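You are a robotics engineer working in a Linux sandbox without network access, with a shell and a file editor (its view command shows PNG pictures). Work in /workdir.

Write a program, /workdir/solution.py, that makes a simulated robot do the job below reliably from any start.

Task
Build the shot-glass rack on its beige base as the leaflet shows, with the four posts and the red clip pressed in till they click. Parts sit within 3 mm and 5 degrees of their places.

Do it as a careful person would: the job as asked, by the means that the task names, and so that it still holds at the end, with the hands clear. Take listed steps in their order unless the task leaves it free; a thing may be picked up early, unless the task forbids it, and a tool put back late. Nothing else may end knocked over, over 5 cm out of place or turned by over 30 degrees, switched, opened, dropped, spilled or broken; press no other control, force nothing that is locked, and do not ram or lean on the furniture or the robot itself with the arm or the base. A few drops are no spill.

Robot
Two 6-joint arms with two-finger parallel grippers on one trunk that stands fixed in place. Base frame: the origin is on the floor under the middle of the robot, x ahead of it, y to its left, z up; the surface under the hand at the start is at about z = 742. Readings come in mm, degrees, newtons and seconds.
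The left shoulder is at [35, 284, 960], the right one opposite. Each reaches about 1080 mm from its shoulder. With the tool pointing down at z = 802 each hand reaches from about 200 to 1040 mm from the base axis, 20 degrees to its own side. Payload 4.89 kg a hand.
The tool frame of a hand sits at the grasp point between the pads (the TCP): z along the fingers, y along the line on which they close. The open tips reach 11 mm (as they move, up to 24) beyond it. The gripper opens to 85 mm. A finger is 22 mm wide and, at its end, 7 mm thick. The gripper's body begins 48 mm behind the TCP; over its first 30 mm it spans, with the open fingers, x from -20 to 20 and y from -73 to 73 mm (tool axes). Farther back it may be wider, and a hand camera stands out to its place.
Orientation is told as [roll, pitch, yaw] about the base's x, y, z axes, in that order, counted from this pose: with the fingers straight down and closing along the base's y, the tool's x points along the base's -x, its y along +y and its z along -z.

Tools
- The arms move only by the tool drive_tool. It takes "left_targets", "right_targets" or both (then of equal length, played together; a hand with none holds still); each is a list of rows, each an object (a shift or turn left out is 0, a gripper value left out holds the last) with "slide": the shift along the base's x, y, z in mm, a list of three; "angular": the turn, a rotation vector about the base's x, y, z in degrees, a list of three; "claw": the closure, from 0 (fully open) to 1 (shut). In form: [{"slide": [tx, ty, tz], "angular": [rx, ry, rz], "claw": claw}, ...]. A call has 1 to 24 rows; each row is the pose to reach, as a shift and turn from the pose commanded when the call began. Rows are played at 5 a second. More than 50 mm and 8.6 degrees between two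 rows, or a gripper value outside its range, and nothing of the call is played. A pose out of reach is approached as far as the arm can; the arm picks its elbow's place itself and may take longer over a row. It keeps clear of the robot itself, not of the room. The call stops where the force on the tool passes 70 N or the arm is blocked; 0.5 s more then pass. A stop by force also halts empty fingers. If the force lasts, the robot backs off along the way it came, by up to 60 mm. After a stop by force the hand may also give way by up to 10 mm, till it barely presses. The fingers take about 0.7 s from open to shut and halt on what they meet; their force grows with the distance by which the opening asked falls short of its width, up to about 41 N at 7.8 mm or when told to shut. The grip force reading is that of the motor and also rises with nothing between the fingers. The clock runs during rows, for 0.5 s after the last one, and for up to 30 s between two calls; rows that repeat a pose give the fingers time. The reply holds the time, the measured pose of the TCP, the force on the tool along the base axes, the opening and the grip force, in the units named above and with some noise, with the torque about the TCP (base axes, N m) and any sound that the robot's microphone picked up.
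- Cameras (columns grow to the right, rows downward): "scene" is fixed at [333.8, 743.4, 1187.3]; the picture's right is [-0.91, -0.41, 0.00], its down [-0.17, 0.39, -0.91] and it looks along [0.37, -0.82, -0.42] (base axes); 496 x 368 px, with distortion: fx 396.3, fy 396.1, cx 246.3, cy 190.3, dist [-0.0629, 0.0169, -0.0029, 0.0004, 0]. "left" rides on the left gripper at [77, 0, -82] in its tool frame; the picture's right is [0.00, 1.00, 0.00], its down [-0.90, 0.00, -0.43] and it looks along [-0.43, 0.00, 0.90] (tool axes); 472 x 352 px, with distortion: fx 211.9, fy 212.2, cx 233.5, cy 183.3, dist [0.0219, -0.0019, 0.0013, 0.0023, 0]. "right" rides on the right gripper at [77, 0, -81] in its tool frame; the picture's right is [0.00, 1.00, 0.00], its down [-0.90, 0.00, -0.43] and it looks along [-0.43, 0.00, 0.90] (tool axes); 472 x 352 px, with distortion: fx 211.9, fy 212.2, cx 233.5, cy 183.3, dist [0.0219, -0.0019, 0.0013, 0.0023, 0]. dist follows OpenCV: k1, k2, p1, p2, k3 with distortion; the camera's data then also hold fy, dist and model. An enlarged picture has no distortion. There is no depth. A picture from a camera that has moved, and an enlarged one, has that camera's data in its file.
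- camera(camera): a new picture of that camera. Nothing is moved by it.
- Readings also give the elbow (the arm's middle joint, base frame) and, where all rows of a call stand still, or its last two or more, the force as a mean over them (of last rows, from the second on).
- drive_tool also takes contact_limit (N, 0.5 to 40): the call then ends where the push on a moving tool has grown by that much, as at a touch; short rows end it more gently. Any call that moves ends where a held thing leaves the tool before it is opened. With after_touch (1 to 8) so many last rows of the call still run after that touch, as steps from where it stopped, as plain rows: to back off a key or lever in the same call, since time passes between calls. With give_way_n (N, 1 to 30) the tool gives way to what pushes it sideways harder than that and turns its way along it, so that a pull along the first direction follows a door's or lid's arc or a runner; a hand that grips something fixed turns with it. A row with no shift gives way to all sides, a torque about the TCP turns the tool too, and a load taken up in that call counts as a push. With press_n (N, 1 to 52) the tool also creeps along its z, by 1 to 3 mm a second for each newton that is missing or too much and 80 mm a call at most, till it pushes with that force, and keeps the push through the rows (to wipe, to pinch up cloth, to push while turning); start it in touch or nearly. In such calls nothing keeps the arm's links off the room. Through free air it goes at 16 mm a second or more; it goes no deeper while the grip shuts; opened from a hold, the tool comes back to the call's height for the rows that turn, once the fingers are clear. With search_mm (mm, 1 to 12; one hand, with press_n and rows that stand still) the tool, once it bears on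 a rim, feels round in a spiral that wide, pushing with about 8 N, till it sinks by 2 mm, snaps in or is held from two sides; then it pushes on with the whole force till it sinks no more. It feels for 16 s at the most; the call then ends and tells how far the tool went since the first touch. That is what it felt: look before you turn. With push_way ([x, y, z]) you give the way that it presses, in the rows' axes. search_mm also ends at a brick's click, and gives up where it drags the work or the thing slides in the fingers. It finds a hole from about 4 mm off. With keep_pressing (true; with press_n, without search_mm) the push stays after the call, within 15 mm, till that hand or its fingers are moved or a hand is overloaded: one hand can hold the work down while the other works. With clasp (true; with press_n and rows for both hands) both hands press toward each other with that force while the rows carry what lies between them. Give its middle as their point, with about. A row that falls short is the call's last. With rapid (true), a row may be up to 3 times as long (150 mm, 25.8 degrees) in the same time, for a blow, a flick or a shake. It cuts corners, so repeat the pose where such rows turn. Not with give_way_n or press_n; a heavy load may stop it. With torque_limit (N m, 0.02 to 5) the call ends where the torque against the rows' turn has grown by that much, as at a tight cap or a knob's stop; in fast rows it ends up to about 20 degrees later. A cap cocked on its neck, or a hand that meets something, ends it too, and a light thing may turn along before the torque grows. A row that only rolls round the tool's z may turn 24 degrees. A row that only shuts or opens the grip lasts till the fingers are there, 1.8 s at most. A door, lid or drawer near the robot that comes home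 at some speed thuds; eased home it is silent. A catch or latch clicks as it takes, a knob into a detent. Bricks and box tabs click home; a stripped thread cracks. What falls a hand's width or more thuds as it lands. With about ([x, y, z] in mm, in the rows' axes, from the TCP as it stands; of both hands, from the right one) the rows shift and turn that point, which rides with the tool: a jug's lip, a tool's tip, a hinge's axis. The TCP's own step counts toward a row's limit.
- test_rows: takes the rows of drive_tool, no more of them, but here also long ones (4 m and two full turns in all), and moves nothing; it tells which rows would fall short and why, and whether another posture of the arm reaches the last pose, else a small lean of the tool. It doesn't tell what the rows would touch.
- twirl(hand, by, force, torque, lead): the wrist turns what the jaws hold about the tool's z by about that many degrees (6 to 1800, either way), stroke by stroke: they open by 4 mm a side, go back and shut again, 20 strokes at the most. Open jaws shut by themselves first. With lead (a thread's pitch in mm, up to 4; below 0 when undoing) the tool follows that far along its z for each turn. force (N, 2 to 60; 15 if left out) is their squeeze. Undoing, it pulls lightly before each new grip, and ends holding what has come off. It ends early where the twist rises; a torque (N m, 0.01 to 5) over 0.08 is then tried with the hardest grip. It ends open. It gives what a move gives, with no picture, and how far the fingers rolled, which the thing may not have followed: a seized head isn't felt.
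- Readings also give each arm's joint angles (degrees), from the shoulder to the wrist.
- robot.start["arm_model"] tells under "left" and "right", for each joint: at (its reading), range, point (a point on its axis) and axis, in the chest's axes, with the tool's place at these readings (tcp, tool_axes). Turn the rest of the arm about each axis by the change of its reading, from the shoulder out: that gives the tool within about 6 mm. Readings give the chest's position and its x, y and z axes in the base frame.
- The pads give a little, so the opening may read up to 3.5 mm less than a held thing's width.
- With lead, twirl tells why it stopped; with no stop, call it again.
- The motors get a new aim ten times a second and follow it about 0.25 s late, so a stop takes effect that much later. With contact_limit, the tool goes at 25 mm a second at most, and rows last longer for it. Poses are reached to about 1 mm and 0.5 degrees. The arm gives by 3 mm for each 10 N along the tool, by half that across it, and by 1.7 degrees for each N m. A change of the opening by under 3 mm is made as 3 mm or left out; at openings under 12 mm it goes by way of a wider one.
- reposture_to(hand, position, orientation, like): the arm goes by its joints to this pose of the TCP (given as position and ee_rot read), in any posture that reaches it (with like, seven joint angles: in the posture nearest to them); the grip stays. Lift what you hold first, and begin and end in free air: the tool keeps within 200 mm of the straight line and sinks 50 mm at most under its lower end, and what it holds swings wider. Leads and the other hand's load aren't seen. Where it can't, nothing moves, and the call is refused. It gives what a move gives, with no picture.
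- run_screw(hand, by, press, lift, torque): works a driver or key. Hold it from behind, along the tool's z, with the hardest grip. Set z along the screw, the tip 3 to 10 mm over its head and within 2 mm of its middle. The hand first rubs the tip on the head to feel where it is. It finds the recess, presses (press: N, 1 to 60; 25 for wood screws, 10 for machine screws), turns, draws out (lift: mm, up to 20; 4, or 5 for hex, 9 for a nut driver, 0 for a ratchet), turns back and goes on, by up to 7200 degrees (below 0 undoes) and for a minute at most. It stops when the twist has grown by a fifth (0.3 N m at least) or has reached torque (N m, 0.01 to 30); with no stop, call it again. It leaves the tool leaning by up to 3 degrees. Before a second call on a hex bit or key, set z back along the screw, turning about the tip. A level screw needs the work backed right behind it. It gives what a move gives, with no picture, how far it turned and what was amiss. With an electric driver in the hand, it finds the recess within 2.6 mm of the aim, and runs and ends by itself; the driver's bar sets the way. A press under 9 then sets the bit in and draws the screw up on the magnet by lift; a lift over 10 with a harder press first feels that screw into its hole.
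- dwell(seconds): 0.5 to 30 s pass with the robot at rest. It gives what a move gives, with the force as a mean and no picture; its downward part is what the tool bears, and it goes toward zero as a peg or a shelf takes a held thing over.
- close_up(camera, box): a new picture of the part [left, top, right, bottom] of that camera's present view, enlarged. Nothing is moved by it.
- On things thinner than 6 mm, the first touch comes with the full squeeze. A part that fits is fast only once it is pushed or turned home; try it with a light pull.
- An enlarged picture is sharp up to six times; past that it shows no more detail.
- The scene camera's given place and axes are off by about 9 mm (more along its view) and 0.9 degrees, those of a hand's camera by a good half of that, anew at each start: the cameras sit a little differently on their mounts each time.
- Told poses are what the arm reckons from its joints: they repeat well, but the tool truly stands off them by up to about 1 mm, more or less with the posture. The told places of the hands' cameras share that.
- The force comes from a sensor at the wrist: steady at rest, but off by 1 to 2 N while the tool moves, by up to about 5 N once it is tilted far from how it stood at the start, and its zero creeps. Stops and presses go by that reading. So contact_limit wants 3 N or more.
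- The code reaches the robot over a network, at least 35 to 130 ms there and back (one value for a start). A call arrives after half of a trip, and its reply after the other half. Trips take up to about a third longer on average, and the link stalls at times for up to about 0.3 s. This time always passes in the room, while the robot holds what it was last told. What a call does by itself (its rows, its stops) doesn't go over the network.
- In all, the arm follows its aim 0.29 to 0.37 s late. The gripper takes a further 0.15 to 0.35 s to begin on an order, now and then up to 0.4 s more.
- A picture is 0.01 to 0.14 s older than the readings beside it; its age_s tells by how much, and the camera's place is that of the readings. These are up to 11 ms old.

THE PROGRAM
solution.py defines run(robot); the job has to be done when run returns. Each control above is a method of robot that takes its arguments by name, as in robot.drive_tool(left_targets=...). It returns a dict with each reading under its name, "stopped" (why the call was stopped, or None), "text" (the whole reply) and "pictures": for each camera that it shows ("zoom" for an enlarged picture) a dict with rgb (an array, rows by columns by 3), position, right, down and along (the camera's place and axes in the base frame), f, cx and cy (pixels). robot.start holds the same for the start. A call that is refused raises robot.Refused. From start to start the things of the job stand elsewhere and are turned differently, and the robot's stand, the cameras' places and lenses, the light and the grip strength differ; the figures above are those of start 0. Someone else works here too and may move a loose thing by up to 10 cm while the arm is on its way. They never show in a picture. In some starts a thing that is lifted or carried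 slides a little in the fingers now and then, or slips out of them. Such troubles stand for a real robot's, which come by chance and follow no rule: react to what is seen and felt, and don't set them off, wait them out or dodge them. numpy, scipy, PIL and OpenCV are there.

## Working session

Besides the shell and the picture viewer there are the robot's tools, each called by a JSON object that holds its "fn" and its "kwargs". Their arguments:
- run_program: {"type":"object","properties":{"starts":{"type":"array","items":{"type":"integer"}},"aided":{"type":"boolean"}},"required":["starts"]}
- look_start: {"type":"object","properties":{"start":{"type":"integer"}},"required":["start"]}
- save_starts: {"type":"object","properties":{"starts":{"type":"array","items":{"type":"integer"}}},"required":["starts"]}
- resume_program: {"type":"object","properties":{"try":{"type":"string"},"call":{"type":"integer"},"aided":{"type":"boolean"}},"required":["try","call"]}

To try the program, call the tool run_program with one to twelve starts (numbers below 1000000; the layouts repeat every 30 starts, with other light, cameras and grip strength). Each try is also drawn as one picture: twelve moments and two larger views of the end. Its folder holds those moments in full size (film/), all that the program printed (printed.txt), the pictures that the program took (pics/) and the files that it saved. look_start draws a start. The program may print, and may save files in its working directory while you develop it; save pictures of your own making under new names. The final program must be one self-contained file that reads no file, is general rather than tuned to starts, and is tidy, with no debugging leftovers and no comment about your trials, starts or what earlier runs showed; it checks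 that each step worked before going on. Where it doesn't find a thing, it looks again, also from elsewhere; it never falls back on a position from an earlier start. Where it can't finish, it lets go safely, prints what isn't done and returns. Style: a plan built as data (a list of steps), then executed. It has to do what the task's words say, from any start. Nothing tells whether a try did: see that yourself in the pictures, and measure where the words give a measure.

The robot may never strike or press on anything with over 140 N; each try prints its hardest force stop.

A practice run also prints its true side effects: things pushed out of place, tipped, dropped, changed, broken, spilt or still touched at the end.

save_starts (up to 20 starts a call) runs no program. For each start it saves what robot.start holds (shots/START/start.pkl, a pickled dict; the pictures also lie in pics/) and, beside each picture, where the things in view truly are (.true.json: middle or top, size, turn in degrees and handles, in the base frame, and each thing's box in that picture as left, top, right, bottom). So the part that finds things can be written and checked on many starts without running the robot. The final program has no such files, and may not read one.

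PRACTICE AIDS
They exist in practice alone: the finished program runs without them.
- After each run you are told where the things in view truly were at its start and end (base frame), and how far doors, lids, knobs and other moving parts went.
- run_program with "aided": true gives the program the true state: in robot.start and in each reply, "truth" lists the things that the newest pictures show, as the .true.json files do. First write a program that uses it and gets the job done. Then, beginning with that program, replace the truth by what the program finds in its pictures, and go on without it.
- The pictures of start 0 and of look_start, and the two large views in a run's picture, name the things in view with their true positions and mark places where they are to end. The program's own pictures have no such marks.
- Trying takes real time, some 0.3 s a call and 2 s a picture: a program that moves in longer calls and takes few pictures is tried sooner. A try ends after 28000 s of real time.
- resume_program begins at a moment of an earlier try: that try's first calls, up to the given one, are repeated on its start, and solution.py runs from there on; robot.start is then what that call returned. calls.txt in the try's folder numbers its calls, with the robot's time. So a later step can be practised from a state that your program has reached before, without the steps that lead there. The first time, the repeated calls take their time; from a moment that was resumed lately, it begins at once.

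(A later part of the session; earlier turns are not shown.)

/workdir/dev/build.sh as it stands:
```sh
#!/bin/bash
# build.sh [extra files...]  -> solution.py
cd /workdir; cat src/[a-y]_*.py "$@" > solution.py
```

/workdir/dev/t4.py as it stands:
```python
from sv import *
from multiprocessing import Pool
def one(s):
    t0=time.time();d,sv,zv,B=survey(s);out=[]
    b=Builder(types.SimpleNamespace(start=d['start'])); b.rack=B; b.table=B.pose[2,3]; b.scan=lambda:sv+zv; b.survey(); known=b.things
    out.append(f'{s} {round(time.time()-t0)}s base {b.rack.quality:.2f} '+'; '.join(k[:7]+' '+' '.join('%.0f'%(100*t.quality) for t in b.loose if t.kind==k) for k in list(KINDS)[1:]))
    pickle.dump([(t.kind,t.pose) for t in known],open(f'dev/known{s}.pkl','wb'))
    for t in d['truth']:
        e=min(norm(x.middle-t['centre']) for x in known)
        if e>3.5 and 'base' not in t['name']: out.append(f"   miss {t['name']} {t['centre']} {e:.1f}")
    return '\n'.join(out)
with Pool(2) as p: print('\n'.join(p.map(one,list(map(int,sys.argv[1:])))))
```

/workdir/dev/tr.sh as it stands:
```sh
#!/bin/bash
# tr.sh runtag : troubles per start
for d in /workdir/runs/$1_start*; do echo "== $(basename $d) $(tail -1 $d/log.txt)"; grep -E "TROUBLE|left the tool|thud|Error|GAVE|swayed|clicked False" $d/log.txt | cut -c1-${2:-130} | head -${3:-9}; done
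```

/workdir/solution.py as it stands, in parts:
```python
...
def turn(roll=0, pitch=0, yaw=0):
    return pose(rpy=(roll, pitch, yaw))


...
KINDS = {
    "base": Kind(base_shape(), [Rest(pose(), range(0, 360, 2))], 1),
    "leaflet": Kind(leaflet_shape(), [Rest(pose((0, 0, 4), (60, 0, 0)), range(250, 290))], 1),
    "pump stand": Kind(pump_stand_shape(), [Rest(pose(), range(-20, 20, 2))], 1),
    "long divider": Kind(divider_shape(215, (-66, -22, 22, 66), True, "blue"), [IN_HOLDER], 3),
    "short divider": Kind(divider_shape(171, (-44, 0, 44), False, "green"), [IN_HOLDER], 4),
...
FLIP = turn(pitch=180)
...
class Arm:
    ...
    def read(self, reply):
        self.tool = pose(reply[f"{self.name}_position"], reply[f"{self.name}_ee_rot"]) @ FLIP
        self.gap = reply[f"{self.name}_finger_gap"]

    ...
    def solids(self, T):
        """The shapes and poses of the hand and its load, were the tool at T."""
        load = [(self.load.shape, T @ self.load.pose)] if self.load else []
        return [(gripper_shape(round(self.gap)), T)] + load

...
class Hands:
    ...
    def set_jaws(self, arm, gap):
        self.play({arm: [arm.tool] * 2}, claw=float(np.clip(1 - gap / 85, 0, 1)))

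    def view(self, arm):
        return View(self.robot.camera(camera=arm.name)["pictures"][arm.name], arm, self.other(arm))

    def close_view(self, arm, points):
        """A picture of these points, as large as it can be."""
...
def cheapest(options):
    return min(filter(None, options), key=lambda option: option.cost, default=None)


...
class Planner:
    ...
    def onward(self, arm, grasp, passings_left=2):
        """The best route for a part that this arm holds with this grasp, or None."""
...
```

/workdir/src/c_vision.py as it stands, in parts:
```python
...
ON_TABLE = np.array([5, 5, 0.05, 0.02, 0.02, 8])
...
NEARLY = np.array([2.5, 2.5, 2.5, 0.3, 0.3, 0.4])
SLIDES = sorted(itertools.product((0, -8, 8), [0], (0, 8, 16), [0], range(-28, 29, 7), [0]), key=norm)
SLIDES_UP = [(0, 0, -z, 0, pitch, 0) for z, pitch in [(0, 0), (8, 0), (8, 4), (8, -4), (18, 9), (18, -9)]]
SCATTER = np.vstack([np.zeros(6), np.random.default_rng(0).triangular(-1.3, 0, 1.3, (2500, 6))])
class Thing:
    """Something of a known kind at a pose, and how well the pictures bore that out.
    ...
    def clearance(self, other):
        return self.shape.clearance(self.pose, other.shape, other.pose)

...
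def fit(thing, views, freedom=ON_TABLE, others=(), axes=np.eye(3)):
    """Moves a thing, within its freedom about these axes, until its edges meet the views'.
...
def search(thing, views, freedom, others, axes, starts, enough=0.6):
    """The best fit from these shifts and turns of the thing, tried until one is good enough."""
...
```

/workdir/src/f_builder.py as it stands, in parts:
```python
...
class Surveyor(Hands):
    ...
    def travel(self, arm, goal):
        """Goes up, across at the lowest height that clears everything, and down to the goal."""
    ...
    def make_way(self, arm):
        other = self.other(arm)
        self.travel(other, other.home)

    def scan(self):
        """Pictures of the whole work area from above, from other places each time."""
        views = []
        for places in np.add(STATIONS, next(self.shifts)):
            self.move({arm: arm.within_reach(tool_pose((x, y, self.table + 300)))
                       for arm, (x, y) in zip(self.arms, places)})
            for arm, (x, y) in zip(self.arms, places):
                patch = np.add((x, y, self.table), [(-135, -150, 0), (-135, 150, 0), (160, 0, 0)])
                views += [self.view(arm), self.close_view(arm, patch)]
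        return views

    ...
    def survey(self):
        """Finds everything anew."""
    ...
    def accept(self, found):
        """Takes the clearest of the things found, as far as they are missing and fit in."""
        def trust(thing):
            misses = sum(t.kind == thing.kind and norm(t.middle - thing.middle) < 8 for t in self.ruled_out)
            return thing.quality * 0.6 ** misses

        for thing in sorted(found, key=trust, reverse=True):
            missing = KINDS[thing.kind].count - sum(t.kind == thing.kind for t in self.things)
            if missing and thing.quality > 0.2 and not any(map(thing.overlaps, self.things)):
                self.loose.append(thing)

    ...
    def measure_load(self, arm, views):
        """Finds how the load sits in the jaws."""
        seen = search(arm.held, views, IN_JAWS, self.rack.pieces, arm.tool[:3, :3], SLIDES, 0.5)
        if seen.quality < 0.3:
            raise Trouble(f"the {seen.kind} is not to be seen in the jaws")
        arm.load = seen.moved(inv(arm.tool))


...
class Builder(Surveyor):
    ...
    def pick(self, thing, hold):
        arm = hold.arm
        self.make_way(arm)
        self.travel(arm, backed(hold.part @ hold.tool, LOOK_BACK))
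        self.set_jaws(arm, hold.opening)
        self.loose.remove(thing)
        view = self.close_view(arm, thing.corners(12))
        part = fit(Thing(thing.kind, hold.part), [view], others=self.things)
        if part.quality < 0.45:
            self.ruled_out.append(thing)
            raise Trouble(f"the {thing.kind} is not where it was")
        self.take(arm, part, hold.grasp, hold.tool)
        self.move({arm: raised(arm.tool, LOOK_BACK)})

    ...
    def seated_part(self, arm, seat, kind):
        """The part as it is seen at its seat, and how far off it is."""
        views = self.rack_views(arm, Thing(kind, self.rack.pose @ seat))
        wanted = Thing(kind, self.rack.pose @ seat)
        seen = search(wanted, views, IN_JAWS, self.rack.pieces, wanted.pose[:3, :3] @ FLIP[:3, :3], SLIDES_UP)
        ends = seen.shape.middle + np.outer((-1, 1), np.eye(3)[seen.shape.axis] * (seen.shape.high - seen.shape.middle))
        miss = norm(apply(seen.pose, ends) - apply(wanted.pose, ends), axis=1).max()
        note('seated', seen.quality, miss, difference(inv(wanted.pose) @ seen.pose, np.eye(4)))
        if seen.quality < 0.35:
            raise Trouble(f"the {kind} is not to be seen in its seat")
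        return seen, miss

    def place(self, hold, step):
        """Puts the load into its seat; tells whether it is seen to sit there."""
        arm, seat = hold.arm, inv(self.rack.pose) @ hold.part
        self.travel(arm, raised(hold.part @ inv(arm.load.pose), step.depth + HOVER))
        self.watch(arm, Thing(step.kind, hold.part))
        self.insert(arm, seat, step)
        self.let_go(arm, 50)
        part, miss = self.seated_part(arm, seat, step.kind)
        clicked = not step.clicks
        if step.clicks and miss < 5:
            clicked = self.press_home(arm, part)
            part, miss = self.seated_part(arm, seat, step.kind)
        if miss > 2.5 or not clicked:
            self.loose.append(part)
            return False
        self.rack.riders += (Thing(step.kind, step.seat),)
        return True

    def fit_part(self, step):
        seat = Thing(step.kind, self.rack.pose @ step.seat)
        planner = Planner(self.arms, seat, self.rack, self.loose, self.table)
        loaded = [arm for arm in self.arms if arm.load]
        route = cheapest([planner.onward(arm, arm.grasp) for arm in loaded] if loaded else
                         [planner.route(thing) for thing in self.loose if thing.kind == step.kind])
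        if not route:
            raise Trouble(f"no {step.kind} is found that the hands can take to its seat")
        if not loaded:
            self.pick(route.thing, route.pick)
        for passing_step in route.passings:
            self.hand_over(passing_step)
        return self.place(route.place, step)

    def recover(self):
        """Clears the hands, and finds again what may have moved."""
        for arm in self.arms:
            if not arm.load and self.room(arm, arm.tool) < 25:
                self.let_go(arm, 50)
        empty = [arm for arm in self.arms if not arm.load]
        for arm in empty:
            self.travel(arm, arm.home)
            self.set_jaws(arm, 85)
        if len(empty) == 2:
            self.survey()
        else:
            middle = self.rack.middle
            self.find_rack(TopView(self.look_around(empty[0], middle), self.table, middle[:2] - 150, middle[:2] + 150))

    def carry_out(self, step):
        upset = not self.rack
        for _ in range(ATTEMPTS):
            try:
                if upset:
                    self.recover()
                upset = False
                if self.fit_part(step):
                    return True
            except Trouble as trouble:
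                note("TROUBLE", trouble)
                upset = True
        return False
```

View /tmp/a.png

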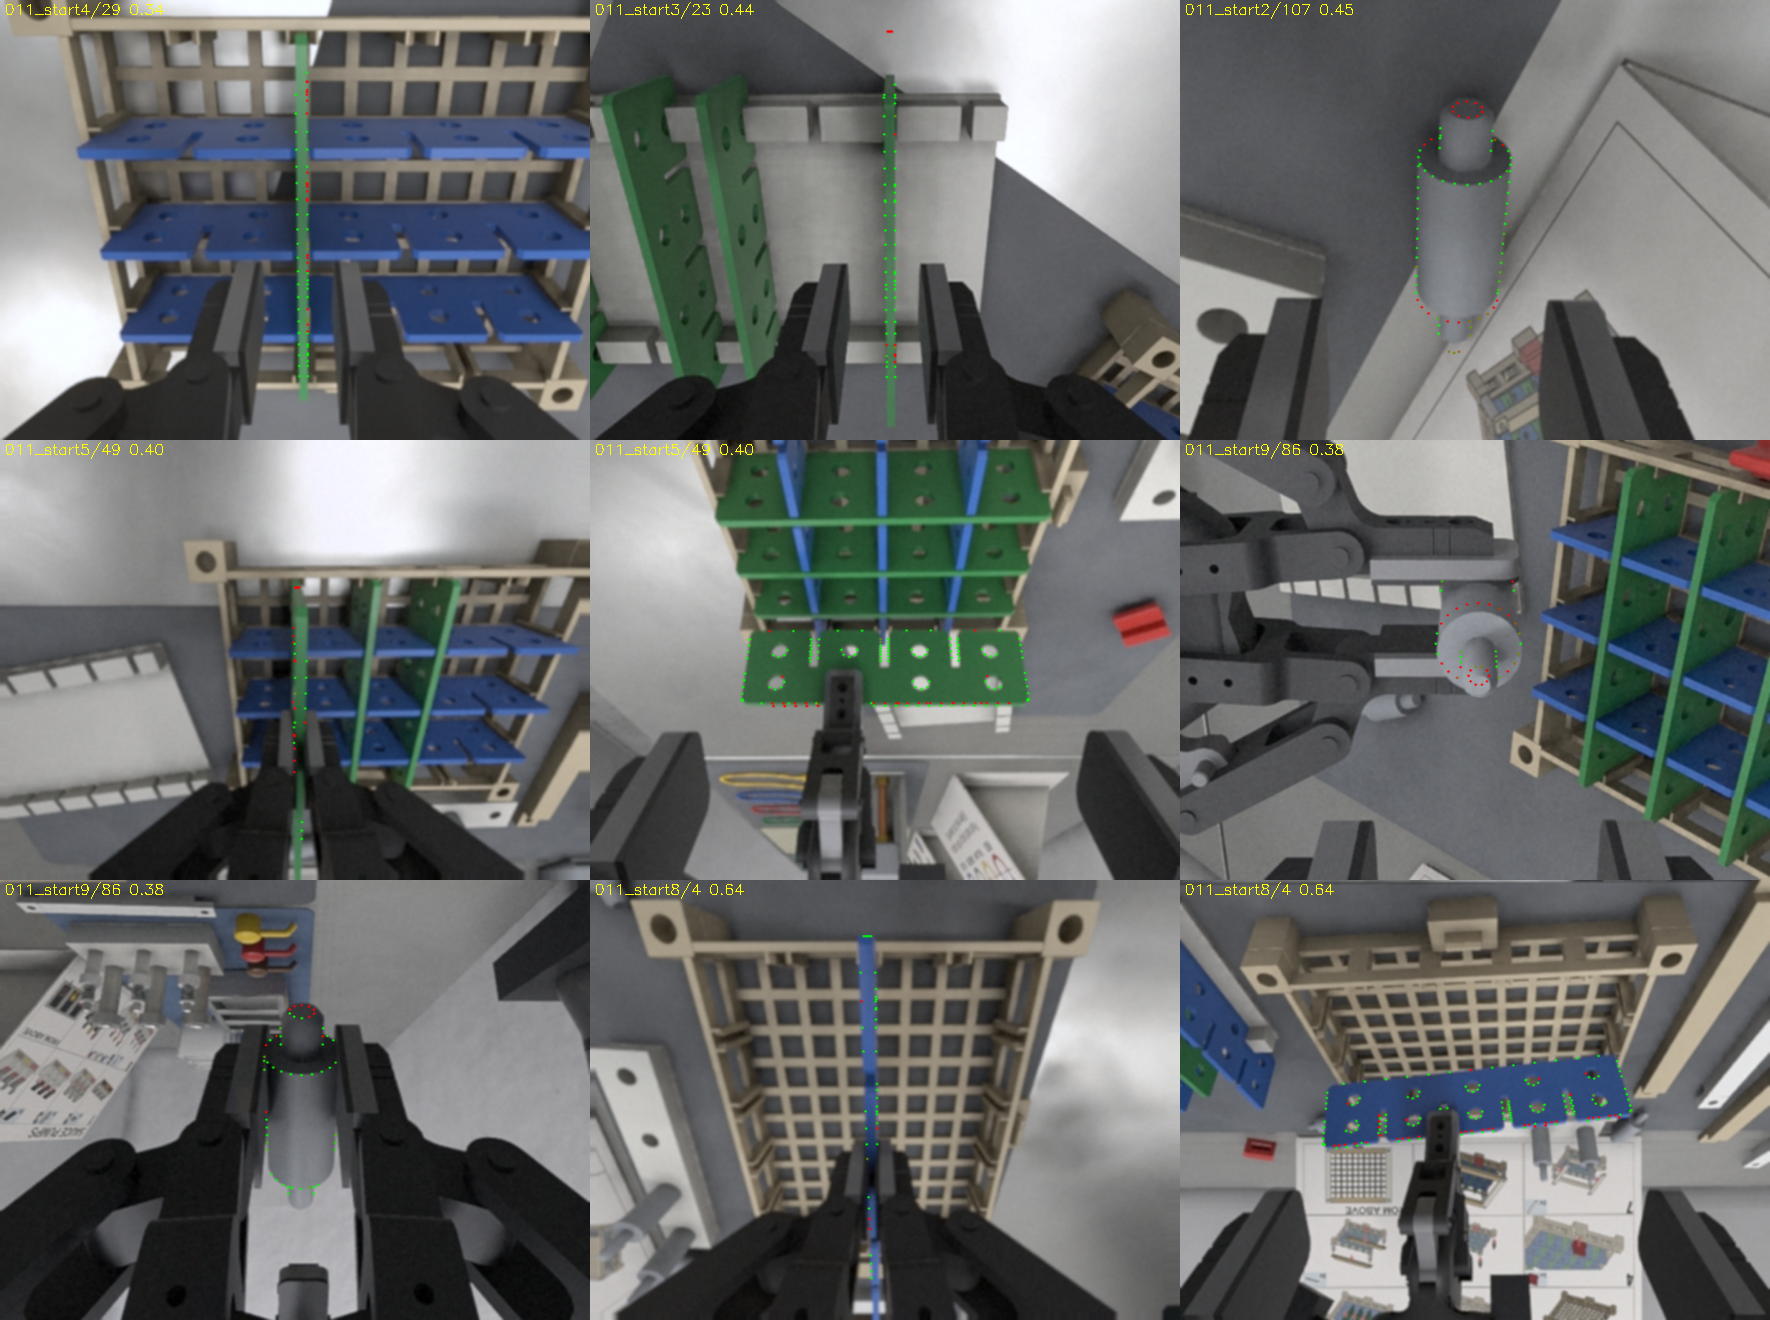

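```bash
cd /workdir && python3 - <<'E'
p='src/c_vision.py';s=open(p).read()
s=s.replace('''SLIDES = sorted(itertools.product((0, -8, 8), [0], (0, 8, 16), [0], range(-28, 29, 7), [0]), key=norm)
''','''SLIDES = sorted(itertools.product(range(-16, 17, 8), [0], (0, 7, 14), [0], range(-30, 31, 5), [0]), key=norm)
SHIFTS = sorted(itertools.product(range(-24, 25, 8), (0, -7, 7), [0], [0], [0], [0]), key=norm)
''')
open(p,'w').write(s)
p='src/f_builder.py';s=open(p).read()
s=s.replace('''                views += [self.view(arm), self.close_view(arm, patch)]
''','''                for view in (self.view(arm), self.close_view(arm, patch)):
                    view.hands += arm.solids(arm.tool)[1:]
                    views.append(view)
''')
s=s.replace('''            missing = KINDS[thing.kind].count - sum(t.kind == thing.kind for t in self.things)
''','''            known = self.things + [arm.load for arm in self.arms if arm.load]
            missing = KINDS[thing.kind].count - sum(t.kind == thing.kind for t in known)
''')
s=s.replace('''        part = fit(Thing(thing.kind, hold.part), [view], others=self.things)
        if part.quality < 0.45:''','''        heading = turn(yaw=np.degrees(np.arctan2(arm.tool[1, 0], arm.tool[0, 0])))[:3, :3]
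        part = search(Thing(thing.kind, hold.part), [view], ON_TABLE, self.things, heading, SHIFTS)
        if part.quality < 0.4:''')
s=s.replace("SLIDES, 0.5)","SLIDES, 0.55)")
s=s.replace("@ FLIP[:3, :3], SLIDES_UP)","@ FLIP[:3, :3], SLIDES_UP, 0.5)")
s=s.replace('''        arm, seat = hold.arm, inv(self.rack.pose) @ hold.part
''','''        arm, seat = hold.arm, inv(self.rack.pose) @ hold.part
        self.make_way(arm)
''')
s=s.replace('''        route = cheapest([planner.onward(arm, arm.grasp) for arm in loaded] if loaded else
                         [planner.route(thing) for thing in self.loose if thing.kind == step.kind])
''','''        parts = [thing for thing in self.loose if thing.kind == step.kind]
        in_the_way = [thing for thing in parts if thing.clearance(seat) < 2]
        route = cheapest([planner.onward(arm, arm.grasp) for arm in loaded] if loaded else
                         map(planner.route, in_the_way or parts))
''')
a=s.index("        empty = [arm for arm in self.arms if not arm.load]");b=s.index("    def carry_out")
s=s[:a]+'''        for arm in sorted(self.arms, key=lambda arm: -arm.tool[2, 3]):
            self.travel(arm, arm.home)
            if not arm.load:
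                self.set_jaws(arm, 85)
        self.survey()

'''+s[b:]
open(p,'w').write(s)
E
python3 dev/t4.py 0 3 4 2>&1 | tail -12 | cut -c1-250; dev/build.sh dev/debug.py; python3 -c "import ast;ast.parse(open('solution.py').read())"
```

```text
0 25s base 0.70 leaflet 39; pump st 74; long di 50 46 45; short d 53 39 36 35; divider 41; long ra 74 73; short r 73 64; clip 78; post ho 62; post 83 76 73 61
   miss short divider [663.0, -323.0, 771.0] 17.0
3 26s base 0.79 leaflet 46; pump st 62; long di 58 50 46; short d 74 68 47 36; divider 37; long ra 67 60; short r 68 64; clip 60; post ho 74; post 85 82 71 64
4 26s base 0.74 leaflet 41; pump st 58; long di 58 55 44; short d 55 49 47 37; divider ; long ra 62 60; short r 68 63; clip 75; post ho 75; post 77 76 75 65
```

{"fn": "run_program", "kwargs": {"starts": [10,11,12,13,14,15,16,17,18,19,20,21], "aided": true}}

```text
start 10: the simulator could not run this start; take another

start 11: the simulator could not run this start; take another

start 12: the program ran to its end; ended at 825 s after 412 calls; force stops 0; side effects: none; picture: runs/012_start12/film.png
truly, at the start (base frame, mm): glass rack base middle [551.0, 98.0, 762.0], turned -96.0 degrees; long divider middle [536.0, -111.0, 771.0], turned 16.0 degrees; long divider middle [555.0, -176.0, 771.0], turned 16.0 degrees; long divider middle [584.0, -274.0, 771.0], turned 16.0 degrees; short divider middle [546.0, -144.0, 771.0], turned 16.0 degrees; short divider middle [565.0, -209.0, 771.0], turned 16.0 degrees; short divider middle [574.0, -242.0, 771.0], turned 16.0 degrees; short divider middle [594.0, -307.0, 771.0], turned 16.0 degrees; long rail middle [606.0, 273.0, 749.0], turned -1.0 degrees; short rail middle [578.0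, 327.0, 749.0], turned 0.0 degrees; long rail middle [609.0, 368.0, 749.0], turned 0.0 degrees; short rail middle [668.0, 439.0, 749.0], turned -178.0 degrees; corner post middle [789.0, 320.0, 751.0], turned -72.0 degrees; corner post middle [734.0, 159.0, 783.0], turned -87.0 degrees; corner post middle [736.0, 109.0, 783.0], turned -87.0 degrees; corner post middle [739.0, 60.0, 783.0], turned -87.0 degrees
truly, at the end (base frame, mm): glass rack base middle [553.0, 103.0, 762.0], turned -97.0 degrees; long divider middle [600.0, 98.0, 772.0], turned 83.0 degrees; long divider middle [556.0, 102.0, 772.0], turned 83.0 degrees; long divider middle [512.0, 108.0, 772.0], turned 84.0 degrees; short divider middle [558.0, 124.0, 773.0], turned -7.0 degrees; short divider middle [553.0, 81.0, 773.0], turned -7.0 degrees; short divider middle [563.0, 168.0, 773.0], turned -7.0 degrees; short divider middle [593.0, -307.0, 771.0], turned 16.0 degrees; long rail middle [606.0, 273.0, 749.0], turned -1.0 degrees; short rail middle [578.0, 327.0, 749.0], turned 0.0 degrees; long rail middle [609.0, 368.0, 749.0], turned 0.0 degrees; short rail middle [668.0, 439.0, 749.0], turned -178.0 degrees; corner post middle [789.0, 320.0, 751.0], turned -72.0 degrees; corner post middle [734.0, 159.0, 783.0], turned -87.0 degrees; corner post middle [736.0, 109.0, 783.0], turned -87.0 degrees; corner post middle [739.0, 60.0, 783.0], turned -87.0 degrees

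start 13: the simulator could not run this start; take another

start 14: the program ran to its end; ended at 866 s after 475 calls; force stops 0; side effects: rack post1 is still touched; picture: runs/012_start14/film.png
truly, at the start (base frame, mm): glass rack base middle [551.0, 144.0, 762.0], turned -102.0 degrees; long divider middle [568.0, -71.0, 771.0], turned -1.0 degrees; long divider middle [567.0, -139.0, 771.0], turned -1.0 degrees; long divider middle [565.0, -241.0, 771.0], turned -1.0 degrees; short divider middle [568.0, -105.0, 771.0], turned -1.0 degrees; short divider middle [566.0, -173.0, 771.0], turned -1.0 degrees; short divider middle [566.0, -207.0, 771.0], turned -1.0 degrees; short divider middle [565.0, -275.0, 771.0], turned -1.0 degrees; long rail middle [615.0, 321.0, 749.0], turned 0.0 degrees; short rail middle [600.0, 373.0, 749.0], turned 3.0 degrees; long rail middle [542.0, 421.0, 749.0], turned -3.0 degrees; short rail middle [567.0, 484.0, 749.0], turned -6.0 degrees; corner post middle [799.0, 377.0, 750.0], turned 70.0 degrees; corner post middle [743.0, 200.0, 783.0], turned -90.0 degrees; corner post middle [753.0, 284.0, 751.0], turned -17.0 degrees; corner post middle [716.0, -155.0, 751.0], turned -79.0 degrees
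truly, at the end (base frame, mm): glass rack base middle [551.0, 144.0, 762.0], turned -102.0 degrees; long divider middle [511.0, 152.0, 773.0], turned 78.0 degrees; long divider middle [598.0, 134.0, 772.0], turned 78.0 degrees; long divider middle [554.0, 143.0, 772.0], turned 78.0 degrees; short divider middle [559.0, 165.0, 773.0], turned -12.0 degrees; short divider middle [568.0, 208.0, 773.0], turned -12.0 degrees; short divider middle [541.0, 79.0, 773.0], turned -12.0 degrees; short divider middle [550.0, 122.0, 773.0], turned -12.0 degrees; long rail middle [615.0, 321.0, 749.0], turned 0.0 degrees; short rail middle [600.0, 373.0, 749.0], turned 3.0 degrees; long rail middle [542.0, 421.0, 749.0], turned -3.0 degrees; short rail middle [567.0, 484.0, 749.0], turned -6.0 degrees; corner post middle [799.0, 377.0, 750.0], turned 70.0 degrees; corner post middle [380.0, 450.0, 1079.0], turned -90.0 degrees; corner post middle [753.0, 284.0, 751.0], turned -17.0 degrees; corner post middle [716.0, -155.0, 751.0], turned -79.0 degrees

start 15: the simulator could not run this start; take another

start 16: the program ran to its end; ended at 1078 s after 568 calls; force stops 0; side effects: rack post2 is still touched; picture: runs/012_start16/film.png
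truly, at the start (base frame, mm): glass rack base middle [572.0, 130.0, 762.0], turned -97.0 degrees; long divider middle [502.0, -98.0, 771.0], turned 35.0 degrees; long divider middle [541.0, -154.0, 771.0], turned 35.0 degrees; long divider middle [601.0, -237.0, 771.0], turned 35.0 degrees; short divider middle [522.0, -126.0, 771.0], turned 35.0 degrees; short divider middle [561.0, -181.0, 771.0], turned 35.0 degrees; short divider middle [581.0, -209.0, 771.0], turned 35.0 degrees; short divider middle [620.0, -264.0, 771.0], turned 35.0 degrees; long rail middle [632.0, 318.0, 749.0], turned -1.0 degrees; short rail middle [617.0, 366.0, 749.0], turned 3.0 degrees; long rail middle [658.0, 427.0, 749.0], turned 175.0 degrees; short rail middle [605.0, 477.0, 749.0], turned 0.0 degrees; corner post middle [782.0, 358.0, 751.0], turned 67.0 degrees; corner post middle [744.0, 21.0, 751.0], turned 96.0 degrees; corner post middle [738.0, 168.0, 783.0], turned -96.0 degrees; corner post middle [733.0, 118.0, 783.0], turned -96.0 degrees
truly, at the end (base frame, mm): glass rack base middle [572.0, 131.0, 762.0], turned -97.0 degrees; long divider middle [575.0, 131.0, 772.0], turned 83.0 degrees; long divider middle [619.0, 125.0, 772.0], turned 82.0 degrees; long divider middle [532.0, 136.0, 772.0], turned 83.0 degrees; short divider middle [578.0, 153.0, 773.0], turned -7.0 degrees; short divider middle [573.0, 109.0, 773.0], turned -7.0 degrees; short divider middle [584.0, 196.0, 773.0], turned -7.0 degrees; short divider middle [567.0, 65.0, 773.0], turned -8.0 degrees; long rail middle [632.0, 318.0, 749.0], turned -1.0 degrees; short rail middle [617.0, 366.0, 749.0], turned 3.0 degrees; long rail middle [658.0, 427.0, 749.0], turned 175.0 degrees; short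 rail middle [605.0, 477.0, 749.0], turned 0.0 degrees; corner post middle [782.0, 358.0, 751.0], turned 67.0 degrees; corner post middle [744.0, 21.0, 751.0], turned 96.0 degrees; corner post middle [379.0, 450.0, 1080.0], turned -58.0 degrees; corner post middle [733.0, 118.0, 783.0], turned -96.0 degrees

start 17: the program ran to its end; ended at 1308 s after 718 calls; force stops 0; side effects: rack post1 is still touched; picture: runs/012_start17/film.png
truly, at the start (base frame, mm): glass rack base middle [571.0, 157.0, 762.0], turned 180.0 degrees; long divider middle [511.0, -57.0, 771.0], turned 6.0 degrees; long divider middle [518.0, -124.0, 771.0], turned 6.0 degrees; long divider middle [529.0, -226.0, 771.0], turned 6.0 degrees; short divider middle [514.0, -91.0, 771.0], turned 6.0 degrees; short divider middle [522.0, -158.0, 771.0], turned 6.0 degrees; short divider middle [525.0, -192.0, 771.0], turned 6.0 degrees; short divider middle [532.0, -260.0, 771.0], turned 6.0 degrees; long rail middle [569.0, 322.0, 749.0], turned 1.0 degrees; short rail middle [584.0, 379.0, 749.0], turned 4.0 degrees; long rail middle [615.0, 425.0, 749.0], turned 0.0 degrees; short rail middle [468.0, 466.0, 749.0], turned -1.0 degrees; corner post middle [666.0, 8.0, 751.0], turned 54.0 degrees; corner post middle [737.0, 71.0, 751.0], turned -179.0 degrees; corner post middle [569.0, 13.0, 751.0], turned -40.0 degrees; corner post middle [747.0, -4.0, 751.0], turned -123.0 degrees
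truly, at the end (base frame, mm): glass rack base middle [573.0, 158.0, 762.0], turned 179.0 degrees; long divider middle [574.0, 199.0, 772.0], turned -1.0 degrees; long divider middle [573.0, 111.0, 772.0], turned -1.0 degrees; long divider middle [573.0, 156.0, 772.0], turned -1.0 degrees; short divider middle [508.0, 157.0, 773.0], turned -91.0 degrees; short divider middle [639.0, 154.0, 773.0], turned 89.0 degrees; short divider middle [551.0, 156.0, 773.0], turned 89.0 degrees; short divider middle [595.0, 155.0, 773.0], turned 89.0 degrees; long rail middle [569.0, 322.0, 749.0], turned 1.0 degrees; short rail middle [584.0, 379.0, 749.0], turned 4.0 degrees; long rail middle [615.0, 425.0, 749.0], turned 0.0 degrees; short rail middle [468.0, 466.0, 749.0], turned -1.0 degrees; corner post middle [458.0, 253.0, 807.0], turned 28.0 degrees; corner post middle [380.0, 450.0, 1068.0], turned -34.0 degrees; corner post middle [692.0, 248.0, 807.0], turned -91.0 degrees; corner post middle [688.0, 58.0, 807.0], turned -121.0 degrees

start 18: the program ran to its end; ended at 1159 s after 613 calls; force stops 0; side effects: none; picture: runs/012_start18/film.png
truly, at the start (base frame, mm): glass rack base middle [596.0, -65.0, 762.0], turned -93.0 degrees; long divider middle [609.0, -263.0, 771.0], turned -13.0 degrees; long divider middle [594.0, -329.0, 771.0], turned -13.0 degrees; long divider middle [571.0, -429.0, 771.0], turned -13.0 degrees; short divider middle [601.0, -296.0, 771.0], turned -13.0 degrees; short divider middle [586.0, -363.0, 771.0], turned -13.0 degrees; short divider middle [578.0, -396.0, 771.0], turned -13.0 degrees; short divider middle [563.0, -462.0, 771.0], turned -13.0 degrees; long rail middle [665.0, 121.0,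 749.0], turned 0.0 degrees; short rail middle [690.0, 169.0, 749.0], turned 1.0 degrees; long rail middle [600.0, 218.0, 749.0], turned 0.0 degrees; short rail middle [611.0, 286.0, 749.0], turned -1.0 degrees; corner post middle [779.0, 82.0, 751.0], turned -6.0 degrees; corner post middle [809.0, 237.0, 751.0], turned 110.0 degrees; corner post middle [777.0, -343.0, 751.0], turned 115.0 degrees; corner post middle [763.0, -192.0, 751.0], turned 90.0 degrees
truly, at the end (base frame, mm): glass rack base middle [598.0, -67.0, 762.0], turned -93.0 degrees; long divider middle [557.0, -64.0, 772.0], turned 87.0 degrees; long divider middle [645.0, -69.0, 772.0], turned 87.0 degrees; long divider middle [601.0, -67.0, 772.0], turned 87.0 degrees; short divider middle [597.0, -133.0, 773.0], turned -3.0 degrees; short divider middle [605.0, -1.0, 773.0], turned -3.0 degrees; short divider middle [602.0, -45.0, 773.0], turned -3.0 degrees; short divider middle [600.0, -88.0, 773.0], turned -3.0 degrees; long rail middle [506.0, -62.0, 832.0], turned -93.0 degrees; short rail middle [607.0, 50.0, 831.0], turned -3.0 degrees; long rail middle [696.0, -72.0, 832.0], turned -93.0 degrees; short rail middle [594.0, -184.0, 831.0], turned -3.0 degrees; corner post middle [689.0, -189.0, 807.0], turned 19.0 degrees; corner post middle [512.0, 55.0, 807.0], turned 177.0 degrees; corner post middle [702.0, 45.0, 807.0], turned -65.0 degrees; corner post middle [500.0, -178.0, 807.0], turned 176.0 degrees

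start 19: the program ran to its end; ended at 626 s after 395 calls; force stops 0; side effects: none; picture: runs/012_start19/film.png
truly, at the start (base frame, mm): glass rack base middle [527.0, -28.0, 762.0], turned 1.0 degrees; long divider middle [516.0, -255.0, 771.0], turned 3.0 degrees; long divider middle [520.0, -323.0, 771.0], turned 3.0 degrees; long divider middle [525.0, -425.0, 771.0], turned 3.0 degrees; short divider middle [518.0, -289.0, 771.0], turned 3.0 degrees; short divider middle [521.0, -357.0, 771.0], turned 3.0 degrees; short divider middle [523.0, -391.0, 771.0], turned 3.0 degrees; short divider middle [527.0, -459.0, 771.0], turned 3.0 degrees; long rail middle [627.0, 118.0, 749.0], turned 2.0 degrees; short rail middle [559.0, 175.0, 749.0], turned -7.0 degrees; long rail middle [560.0, 229.0, 749.0], turned 0.0 degrees; short rail middle [660.0, 279.0, 749.0], turned -6.0 degrees; corner post middle [694.0, -120.0, 751.0], turned 52.0 degrees; corner post middle [736.0, -185.0, 751.0], turned 132.0 degrees; corner post middle [620.0, -181.0, 751.0], turned 178.0 degrees; corner post middle [528.0, -188.0, 751.0], turned -152.0 degrees
truly, at the end (base frame, mm): glass rack base middle [427.0, 417.0, 789.0], turned 100.0 degrees; long divider middle [421.0, 416.0, 798.0], turned 100.0 degrees; long divider middle [380.0, 408.0, 786.0], turned 100.0 degrees; long divider middle [463.0, 424.0, 809.0], turned 100.0 degrees; short divider middle [425.0, 394.0, 798.0], turned -169.0 degrees; short divider middle [433.0, 351.0, 798.0], turned -169.0 degrees; long rail middle [614.0, 267.0, 749.0], turned 3.0 degrees; short rail middle [550.0, 285.0, 749.0], turned 3.0 degrees; long rail middle [552.0, 315.0, 749.0], turned 0.0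 degrees; short rail middle [657.0, 337.0, 749.0], turned 0.0 degrees; corner post middle [694.0, -120.0, 751.0], turned 52.0 degrees; corner post middle [736.0, -185.0, 751.0], turned 132.0 degrees; corner post middle [620.0, -181.0, 751.0], turned 178.0 degrees; corner post middle [524.0, 316.0, 856.0], turned -100.0 degrees; marker clip middle [516.0, 433.0, 833.0], turned -80.0 degrees; pump barrel middle [613.0, 437.0, 800.0], turned -90.0 degrees

start 20: the simulator could not run this start; take another

start 21: the program did not end by itself; ended at 50 s after 39 calls; force stops 0; side effects: none; picture: runs/012_start21/film.png
truly, at the start (base frame, mm): glass rack base middle [734.0, 106.0, 762.0], turned -85.0 degrees; long divider middle [612.0, -105.0, 771.0], turned 25.0 degrees; long divider middle [641.0, -167.0, 771.0], turned 25.0 degrees; long divider middle [684.0, -260.0, 771.0], turned 25.0 degrees; short divider middle [626.0, -136.0, 771.0], turned 25.0 degrees; short divider middle [655.0, -198.0, 771.0], turned 25.0 degrees; short divider middle [670.0, -229.0, 771.0], turned 25.0 degrees; short divider middle [698.0, -290.0, 771.0], turned 25.0 degrees; long rail middle [735.0, 273.0, 749.0], turned 0.0 degrees; short rail middle [749.0, 324.0, 749.0], turned 5.0 degrees; long rail middle [681.0, 376.0, 749.0], turned 2.0 degrees; short rail middle [728.0, 436.0, 749.0], turned -4.0 degrees; corner post middle [895.0, 349.0, 751.0], turned -88.0 degrees; corner post middle [912.0, 236.0, 751.0], turned 135.0 degrees; corner post middle [896.0, 83.0, 783.0], turned -86.0 degrees; corner post middle [899.0, 33.0, 783.0], turned -86.0 degrees
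truly, at the end (base frame, mm): glass rack base middle [734.0, 106.0, 762.0], turned -85.0 degrees; long divider middle [612.0, -105.0, 771.0], turned 25.0 degrees; long divider middle [641.0, -167.0, 771.0], turned 25.0 degrees; long divider middle [684.0, -260.0, 771.0], turned 25.0 degrees; short divider middle [626.0, -136.0, 771.0], turned 25.0 degrees; short divider middle [655.0, -198.0, 771.0], turned 25.0 degrees; short divider middle [670.0, -229.0, 771.0], turned 25.0 degrees; short divider middle [698.0, -290.0, 771.0], turned 25.0 degrees; long rail middle [735.0, 273.0, 749.0], turned 0.0 degrees; short rail middle [749.0, 324.0, 749.0], turned 5.0 degrees; long rail middle [681.0, 376.0, 749.0], turned 2.0 degrees; short rail middle [728.0, 436.0, 749.0], turned -4.0 degrees; corner post middle [895.0, 349.0, 751.0], turned -88.0 degrees; corner post middle [912.0, 236.0, 751.0], turned 135.0 degrees; corner post middle [896.0, 83.0, 783.0], turned -86.0 degrees; corner post middle [899.0, 33.0, 783.0], turned -86.0 degrees
```

```bash
cd /workdir; dev/tr.sh 012 150 7; tail -5 runs/012_start21/log.txt | cut -c1-300; cat runs/012_start21/printed.txt | tail -5; ls runs | grep 012 | tr '\n' ' '
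```

```text
== 012_start10     7 #4 survey
== 012_start11     7 #4 survey
== 012_start12   825 #412 end; real 1815.51 cpu 206.96
  296 #174 swayed [ -1.1  -0.2 -12.4   0.1   0.3   0. ]
  308 #180 swayed [ -0.5  -0.8 -12.5  -0.    0.2   0.2]
  321 #186 swayed [ -0.6  -0.4 -12.3  -0.2  -0.2   0.1]
  322 #187 TROUBLE the short divider does not go into its seat
  396 #220 swayed [ -0.9  -0.3 -12.4  -0.1   0.4  -0. ]
  408 #226 swayed [  0.2  -0.5 -12.2  -0.    0.    0. ]
  420 #232 swayed [  0.1  -0.4 -12.5   0.2   0.3   0. ]
== 012_start13     7 #4 survey
== 012_start14   866 #475 end; real 1668.08 cpu 213.92
  456 #256 swayed [  0.1   0.9 -19.2  -0.1   0.2  -0.2]
  462 #262 swayed [  0.3  -0.4 -20.3   0.   -0.2   0.3]
  468 #268 swayed [  0.2  -0.2 -19.9  -0.1   0.2  -0.1]
  469 #269 TROUBLE the post does not go into its seat
  541 #303 swayed [ -0.2  -0.  -22.5   0.1   0.2   0. ]
  547 #309 swayed [ -0.5   0.2 -22.8  -0.1  -0.2   0. ]
  553 #315 swayed [ -0.8  -0.1 -21.7  -0.1  -0.2   0. ]
== 012_start15     6 #4 survey
== 012_start16  1078 #568 end; real 2037.64 cpu 321.73
  155 #97 TROUBLE the rack is not where it was
  219 #127 TROUBLE the rack is not where it was
  594 #314 swayed [  0.1   0.8 -25.5   0.4   0.2  -0.1]
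  600 #320 swayed [ -0.7  -0.3 -24.2   0.3   0.   -0.2]
  606 #326 swayed [  1.    0.6 -25.6  -0.2  -0.1   0.2]
  608 #327 TROUBLE the post does not go into its seat
  681 #361 swayed [ -0.4  -0.1 -25.3   0.2   0.    0.1]
== 012_start17  1308 #718 end; real 2198.91 cpu 283.96
   73 #47     R {}  gap 0.00 F [-0.1, 0.0, 0.2] z 872.60 stopped in row 3 (right hand): the held thing left the tool; the commanded pose is now the me
   73 #47 TROUBLE the long divider slipped out of the jaws
  233 #133 swayed [  0.6  -0.7 -18.1  -0.    0.8   0.1]
  357 #208 TROUBLE the rack is not where it was
  858 #464 swayed [  1.7  -0.8 -18.9  -0.2   0.3   0.1]
  866 #470 swayed [-0.2 -1.2 -7.9  0.  -0.3  0.1]
  874 #476 swayed [  0.7  -0.9 -13.4  -0.2   0.2   0.1]
== 012_start18  1159 #613 end; real 1903.77 cpu 209.63
  246 #143 swayed [-0.4 -0.4 -0.3 -0.1  0.  -0. ]
  645 #359 TROUBLE the fingers met something on their way to the post
  716 #392 TROUBLE the fingers met something on their way to the post
  788 #426 TROUBLE the jaws did not close on the post
  860 #459 TROUBLE the fingers met something on their way to the post
 1107 #585 swayed [ 0.2  0.3  0.   0.1  0.  -0. ]
 1147 #607 swayed [ 0.3  0.6 -0.2  0.1 -0.4 -0. ]
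== 012_start19   626 #395 end; real 1291.09 cpu 119.84
  469 #273     L {}  gap 0.00 F [0.3, -0.2, 0.6] z 1071.20 heard: thud | stopped in row 17 (left hand): the held thing left the tool; the commanded po
  469 #273 TROUBLE stopped in row 17 (left hand): the held thing left the tool; the commanded pose is now the measured one
  491 #297 TROUBLE the rack is not to be seen
  520 #321 TROUBLE the rack is not to be seen
  550 #345 TROUBLE the rack is not to be seen
  582 #369 TROUBLE the rack is not to be seen
  612 #393 TROUBLE the rack is not to be seen
== 012_start20     7 #4 survey
== 012_start21     7 #4 survey
    0 #0 recover
    7 #4 survey
012_start10 012_start11 012_start12 012_start13 012_start14 012_start15 012_start16 012_start17 012_start18 012_start19 012_start20 012_start21 
```

```bash
cd /workdir && free -m | head -2; cat /sys/fs/cgroup/memory.max /sys/fs/cgroup/memory.peak /sys/fs/cgroup/memory.events 2>/dev/null | tr '\n' ' '; echo; awk '$1>=435 && $1<=475' runs/012_start19/log.txt | cut -c1-200; grep -n "^27[0-3]\|^ *27[0-3]" runs/012_start19/calls.txt | cut -c1-200
```

```text
               total        used        free      shared  buff/cache   available
Mem:            3984         357        3555          13         302        3627

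  442 #255     R {}  gap 32.00 F [-1.2, -0.8, -0.4] z 1069.10 right hand out of reach, approached as far as the arm can: row 9 (row 9: the arm would meet the other arm; short by 46.0 mm and 6.0 degree
  443 #256     R {}  gap 32.00 F [-0.9, -0.8, -0.4] z 1069.10 right hand out of reach, approached as far as the arm can: row 1 (row 1: the arm would meet the other arm; short by 40.0 mm and 4.0 degree
  443 #258   fit063 rack_views base q 0.76 [-0.5 -1.2  0.  -0.  -0.   0.1]
  443 #258   fit064 rack_views base q 0.88 [-0.1  1.1  0.7 -0.  -0.1  0.2]
  443 #258   fit065 measure_load post q 0.61 [-0.   0.4  1.   0.  -0.5  0. ]
  445 #259     L {}  gap 19.80 F [-0.2, 0.0, 0.1] z 850.80 left hand out of reach, approached as far as the arm can: row 1 (row 1: the arm would meet the other arm; short by 8.0 mm and 1.0 degrees)
  448 #260     L {'contact_limit': 6}  gap 19.80 F [-0.3, 0.0, 2.1] z 829.40 stopped in row 8 (left hand): touch
  448 #260 left [ 0.2 -0.4 -1.9 -0.  -0.2 -0. ]
  450 #262     L {}  gap 31.40 F [0.1, 0.0, 0.2] z 843.60 left hand out of reach, approached as far as the arm can: row 1 (row 1: the arm would meet the other arm; short by 10.0 mm and 0.0 degrees)
  450 #264   fit066 rack_views base q 0.71 [ 0.1 -0.1  0.  -0.   0.   0. ]
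  450 #264   fit067 rack_views base q 0.83 [-0.2  1.2  0.8 -0.  -0.1  0.1]
  450 #264   fit068 seated_part post q 0.79 [-0.2  0.6 -1.9  0.1  0.1 -0. ]
  450 #264 seated 0.79 2.03 [ 0.1  0.5  1.9 -0.1  0.1  0. ]
  453 #265     L {} 1.00 gap 19.80 F [0.0, -0.1, 0.3] z 843.40 
  454 #266     L {}  gap 19.80 F [0.2, 0.1, 0.4] z 843.40 left hand out of reach, approached as far as the arm can: row 1 (row 1: the arm would meet the other arm; short by 34.0 mm and 0.0 degrees)
  455 #267     L {'contact_limit': 5}  gap 19.80 F [0.2, -0.1, 0.6] z 843.40 left hand out of reach, approached as far as the arm can: row 2 (row 2: the arm would meet the other arm; short by 6.0 mm a
  458 #268     L {'press_n': 30}  gap 19.80 F [-6.4, 2.7, 31.5] z 840.40 heard: snap
  458 #268 clicked True [ 1.5  1.7 27.2  0.2 -0.   0. ]
  459 #269     L {}  gap 19.80 F [0.1, -0.7, -3.1] z 843.40 left hand out of reach, approached as far as the arm can: row 1 (row 1: the arm would meet the other arm; short by 21.0 mm and 0.0 degrees)
  459 #271   fit069 rack_views base q 0.55 [-2.   3.1  0.  -0.   0.   1.4]
  459 #271   fit070 rack_views base q 0.88 [-0.   0.8  1.7 -0.2  0.1 -0.2]
  459 #271   fit071 seated_part post q 0.74 [ 0.1  0.9 -1.5  0.2  0.3 -0. ]
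  459 #271 seated 0.74 1.85 [-0.2  0.8  1.5 -0.2  0.3  0. ]
  459 #271   route post [ 694.6 -119.9  751. ] 0.80 21.4 right10 w20 open32 > left0
  459 #271   route post [ 736.1 -184.5  751. ] 0.78 6.1 right0 w20 open32 > left0
  459 #271   route post [ 621. -180.  751.] 0.70 5.8 right0 w20 open32 > left0
  459 #271 pick post 
  465 #272     L {}  gap 19.80 F [0.0, -0.2, -2.4] z 844.30 left hand out of reach, approached as far as the arm can: row 1 (row 1: the arm would meet the other arm; short by 38.0 mm and 0.0 degrees)
  469 #273     L {}  gap 0.00 F [0.3, -0.2, 0.6] z 1071.20 heard: thud | stopped in row 17 (left hand): the held thing left the tool; the commanded pose is now the measured one
  469 #273 TROUBLE stopped in row 17 (left hand): the held thing left the tool; the commanded pose is now the measured one
  469 #273 recover
270:270 459.6 s camera
271:271 459.9 s close_up
272:272 464.8 s drive_tool
273:273 468.9 s drive_tool
```

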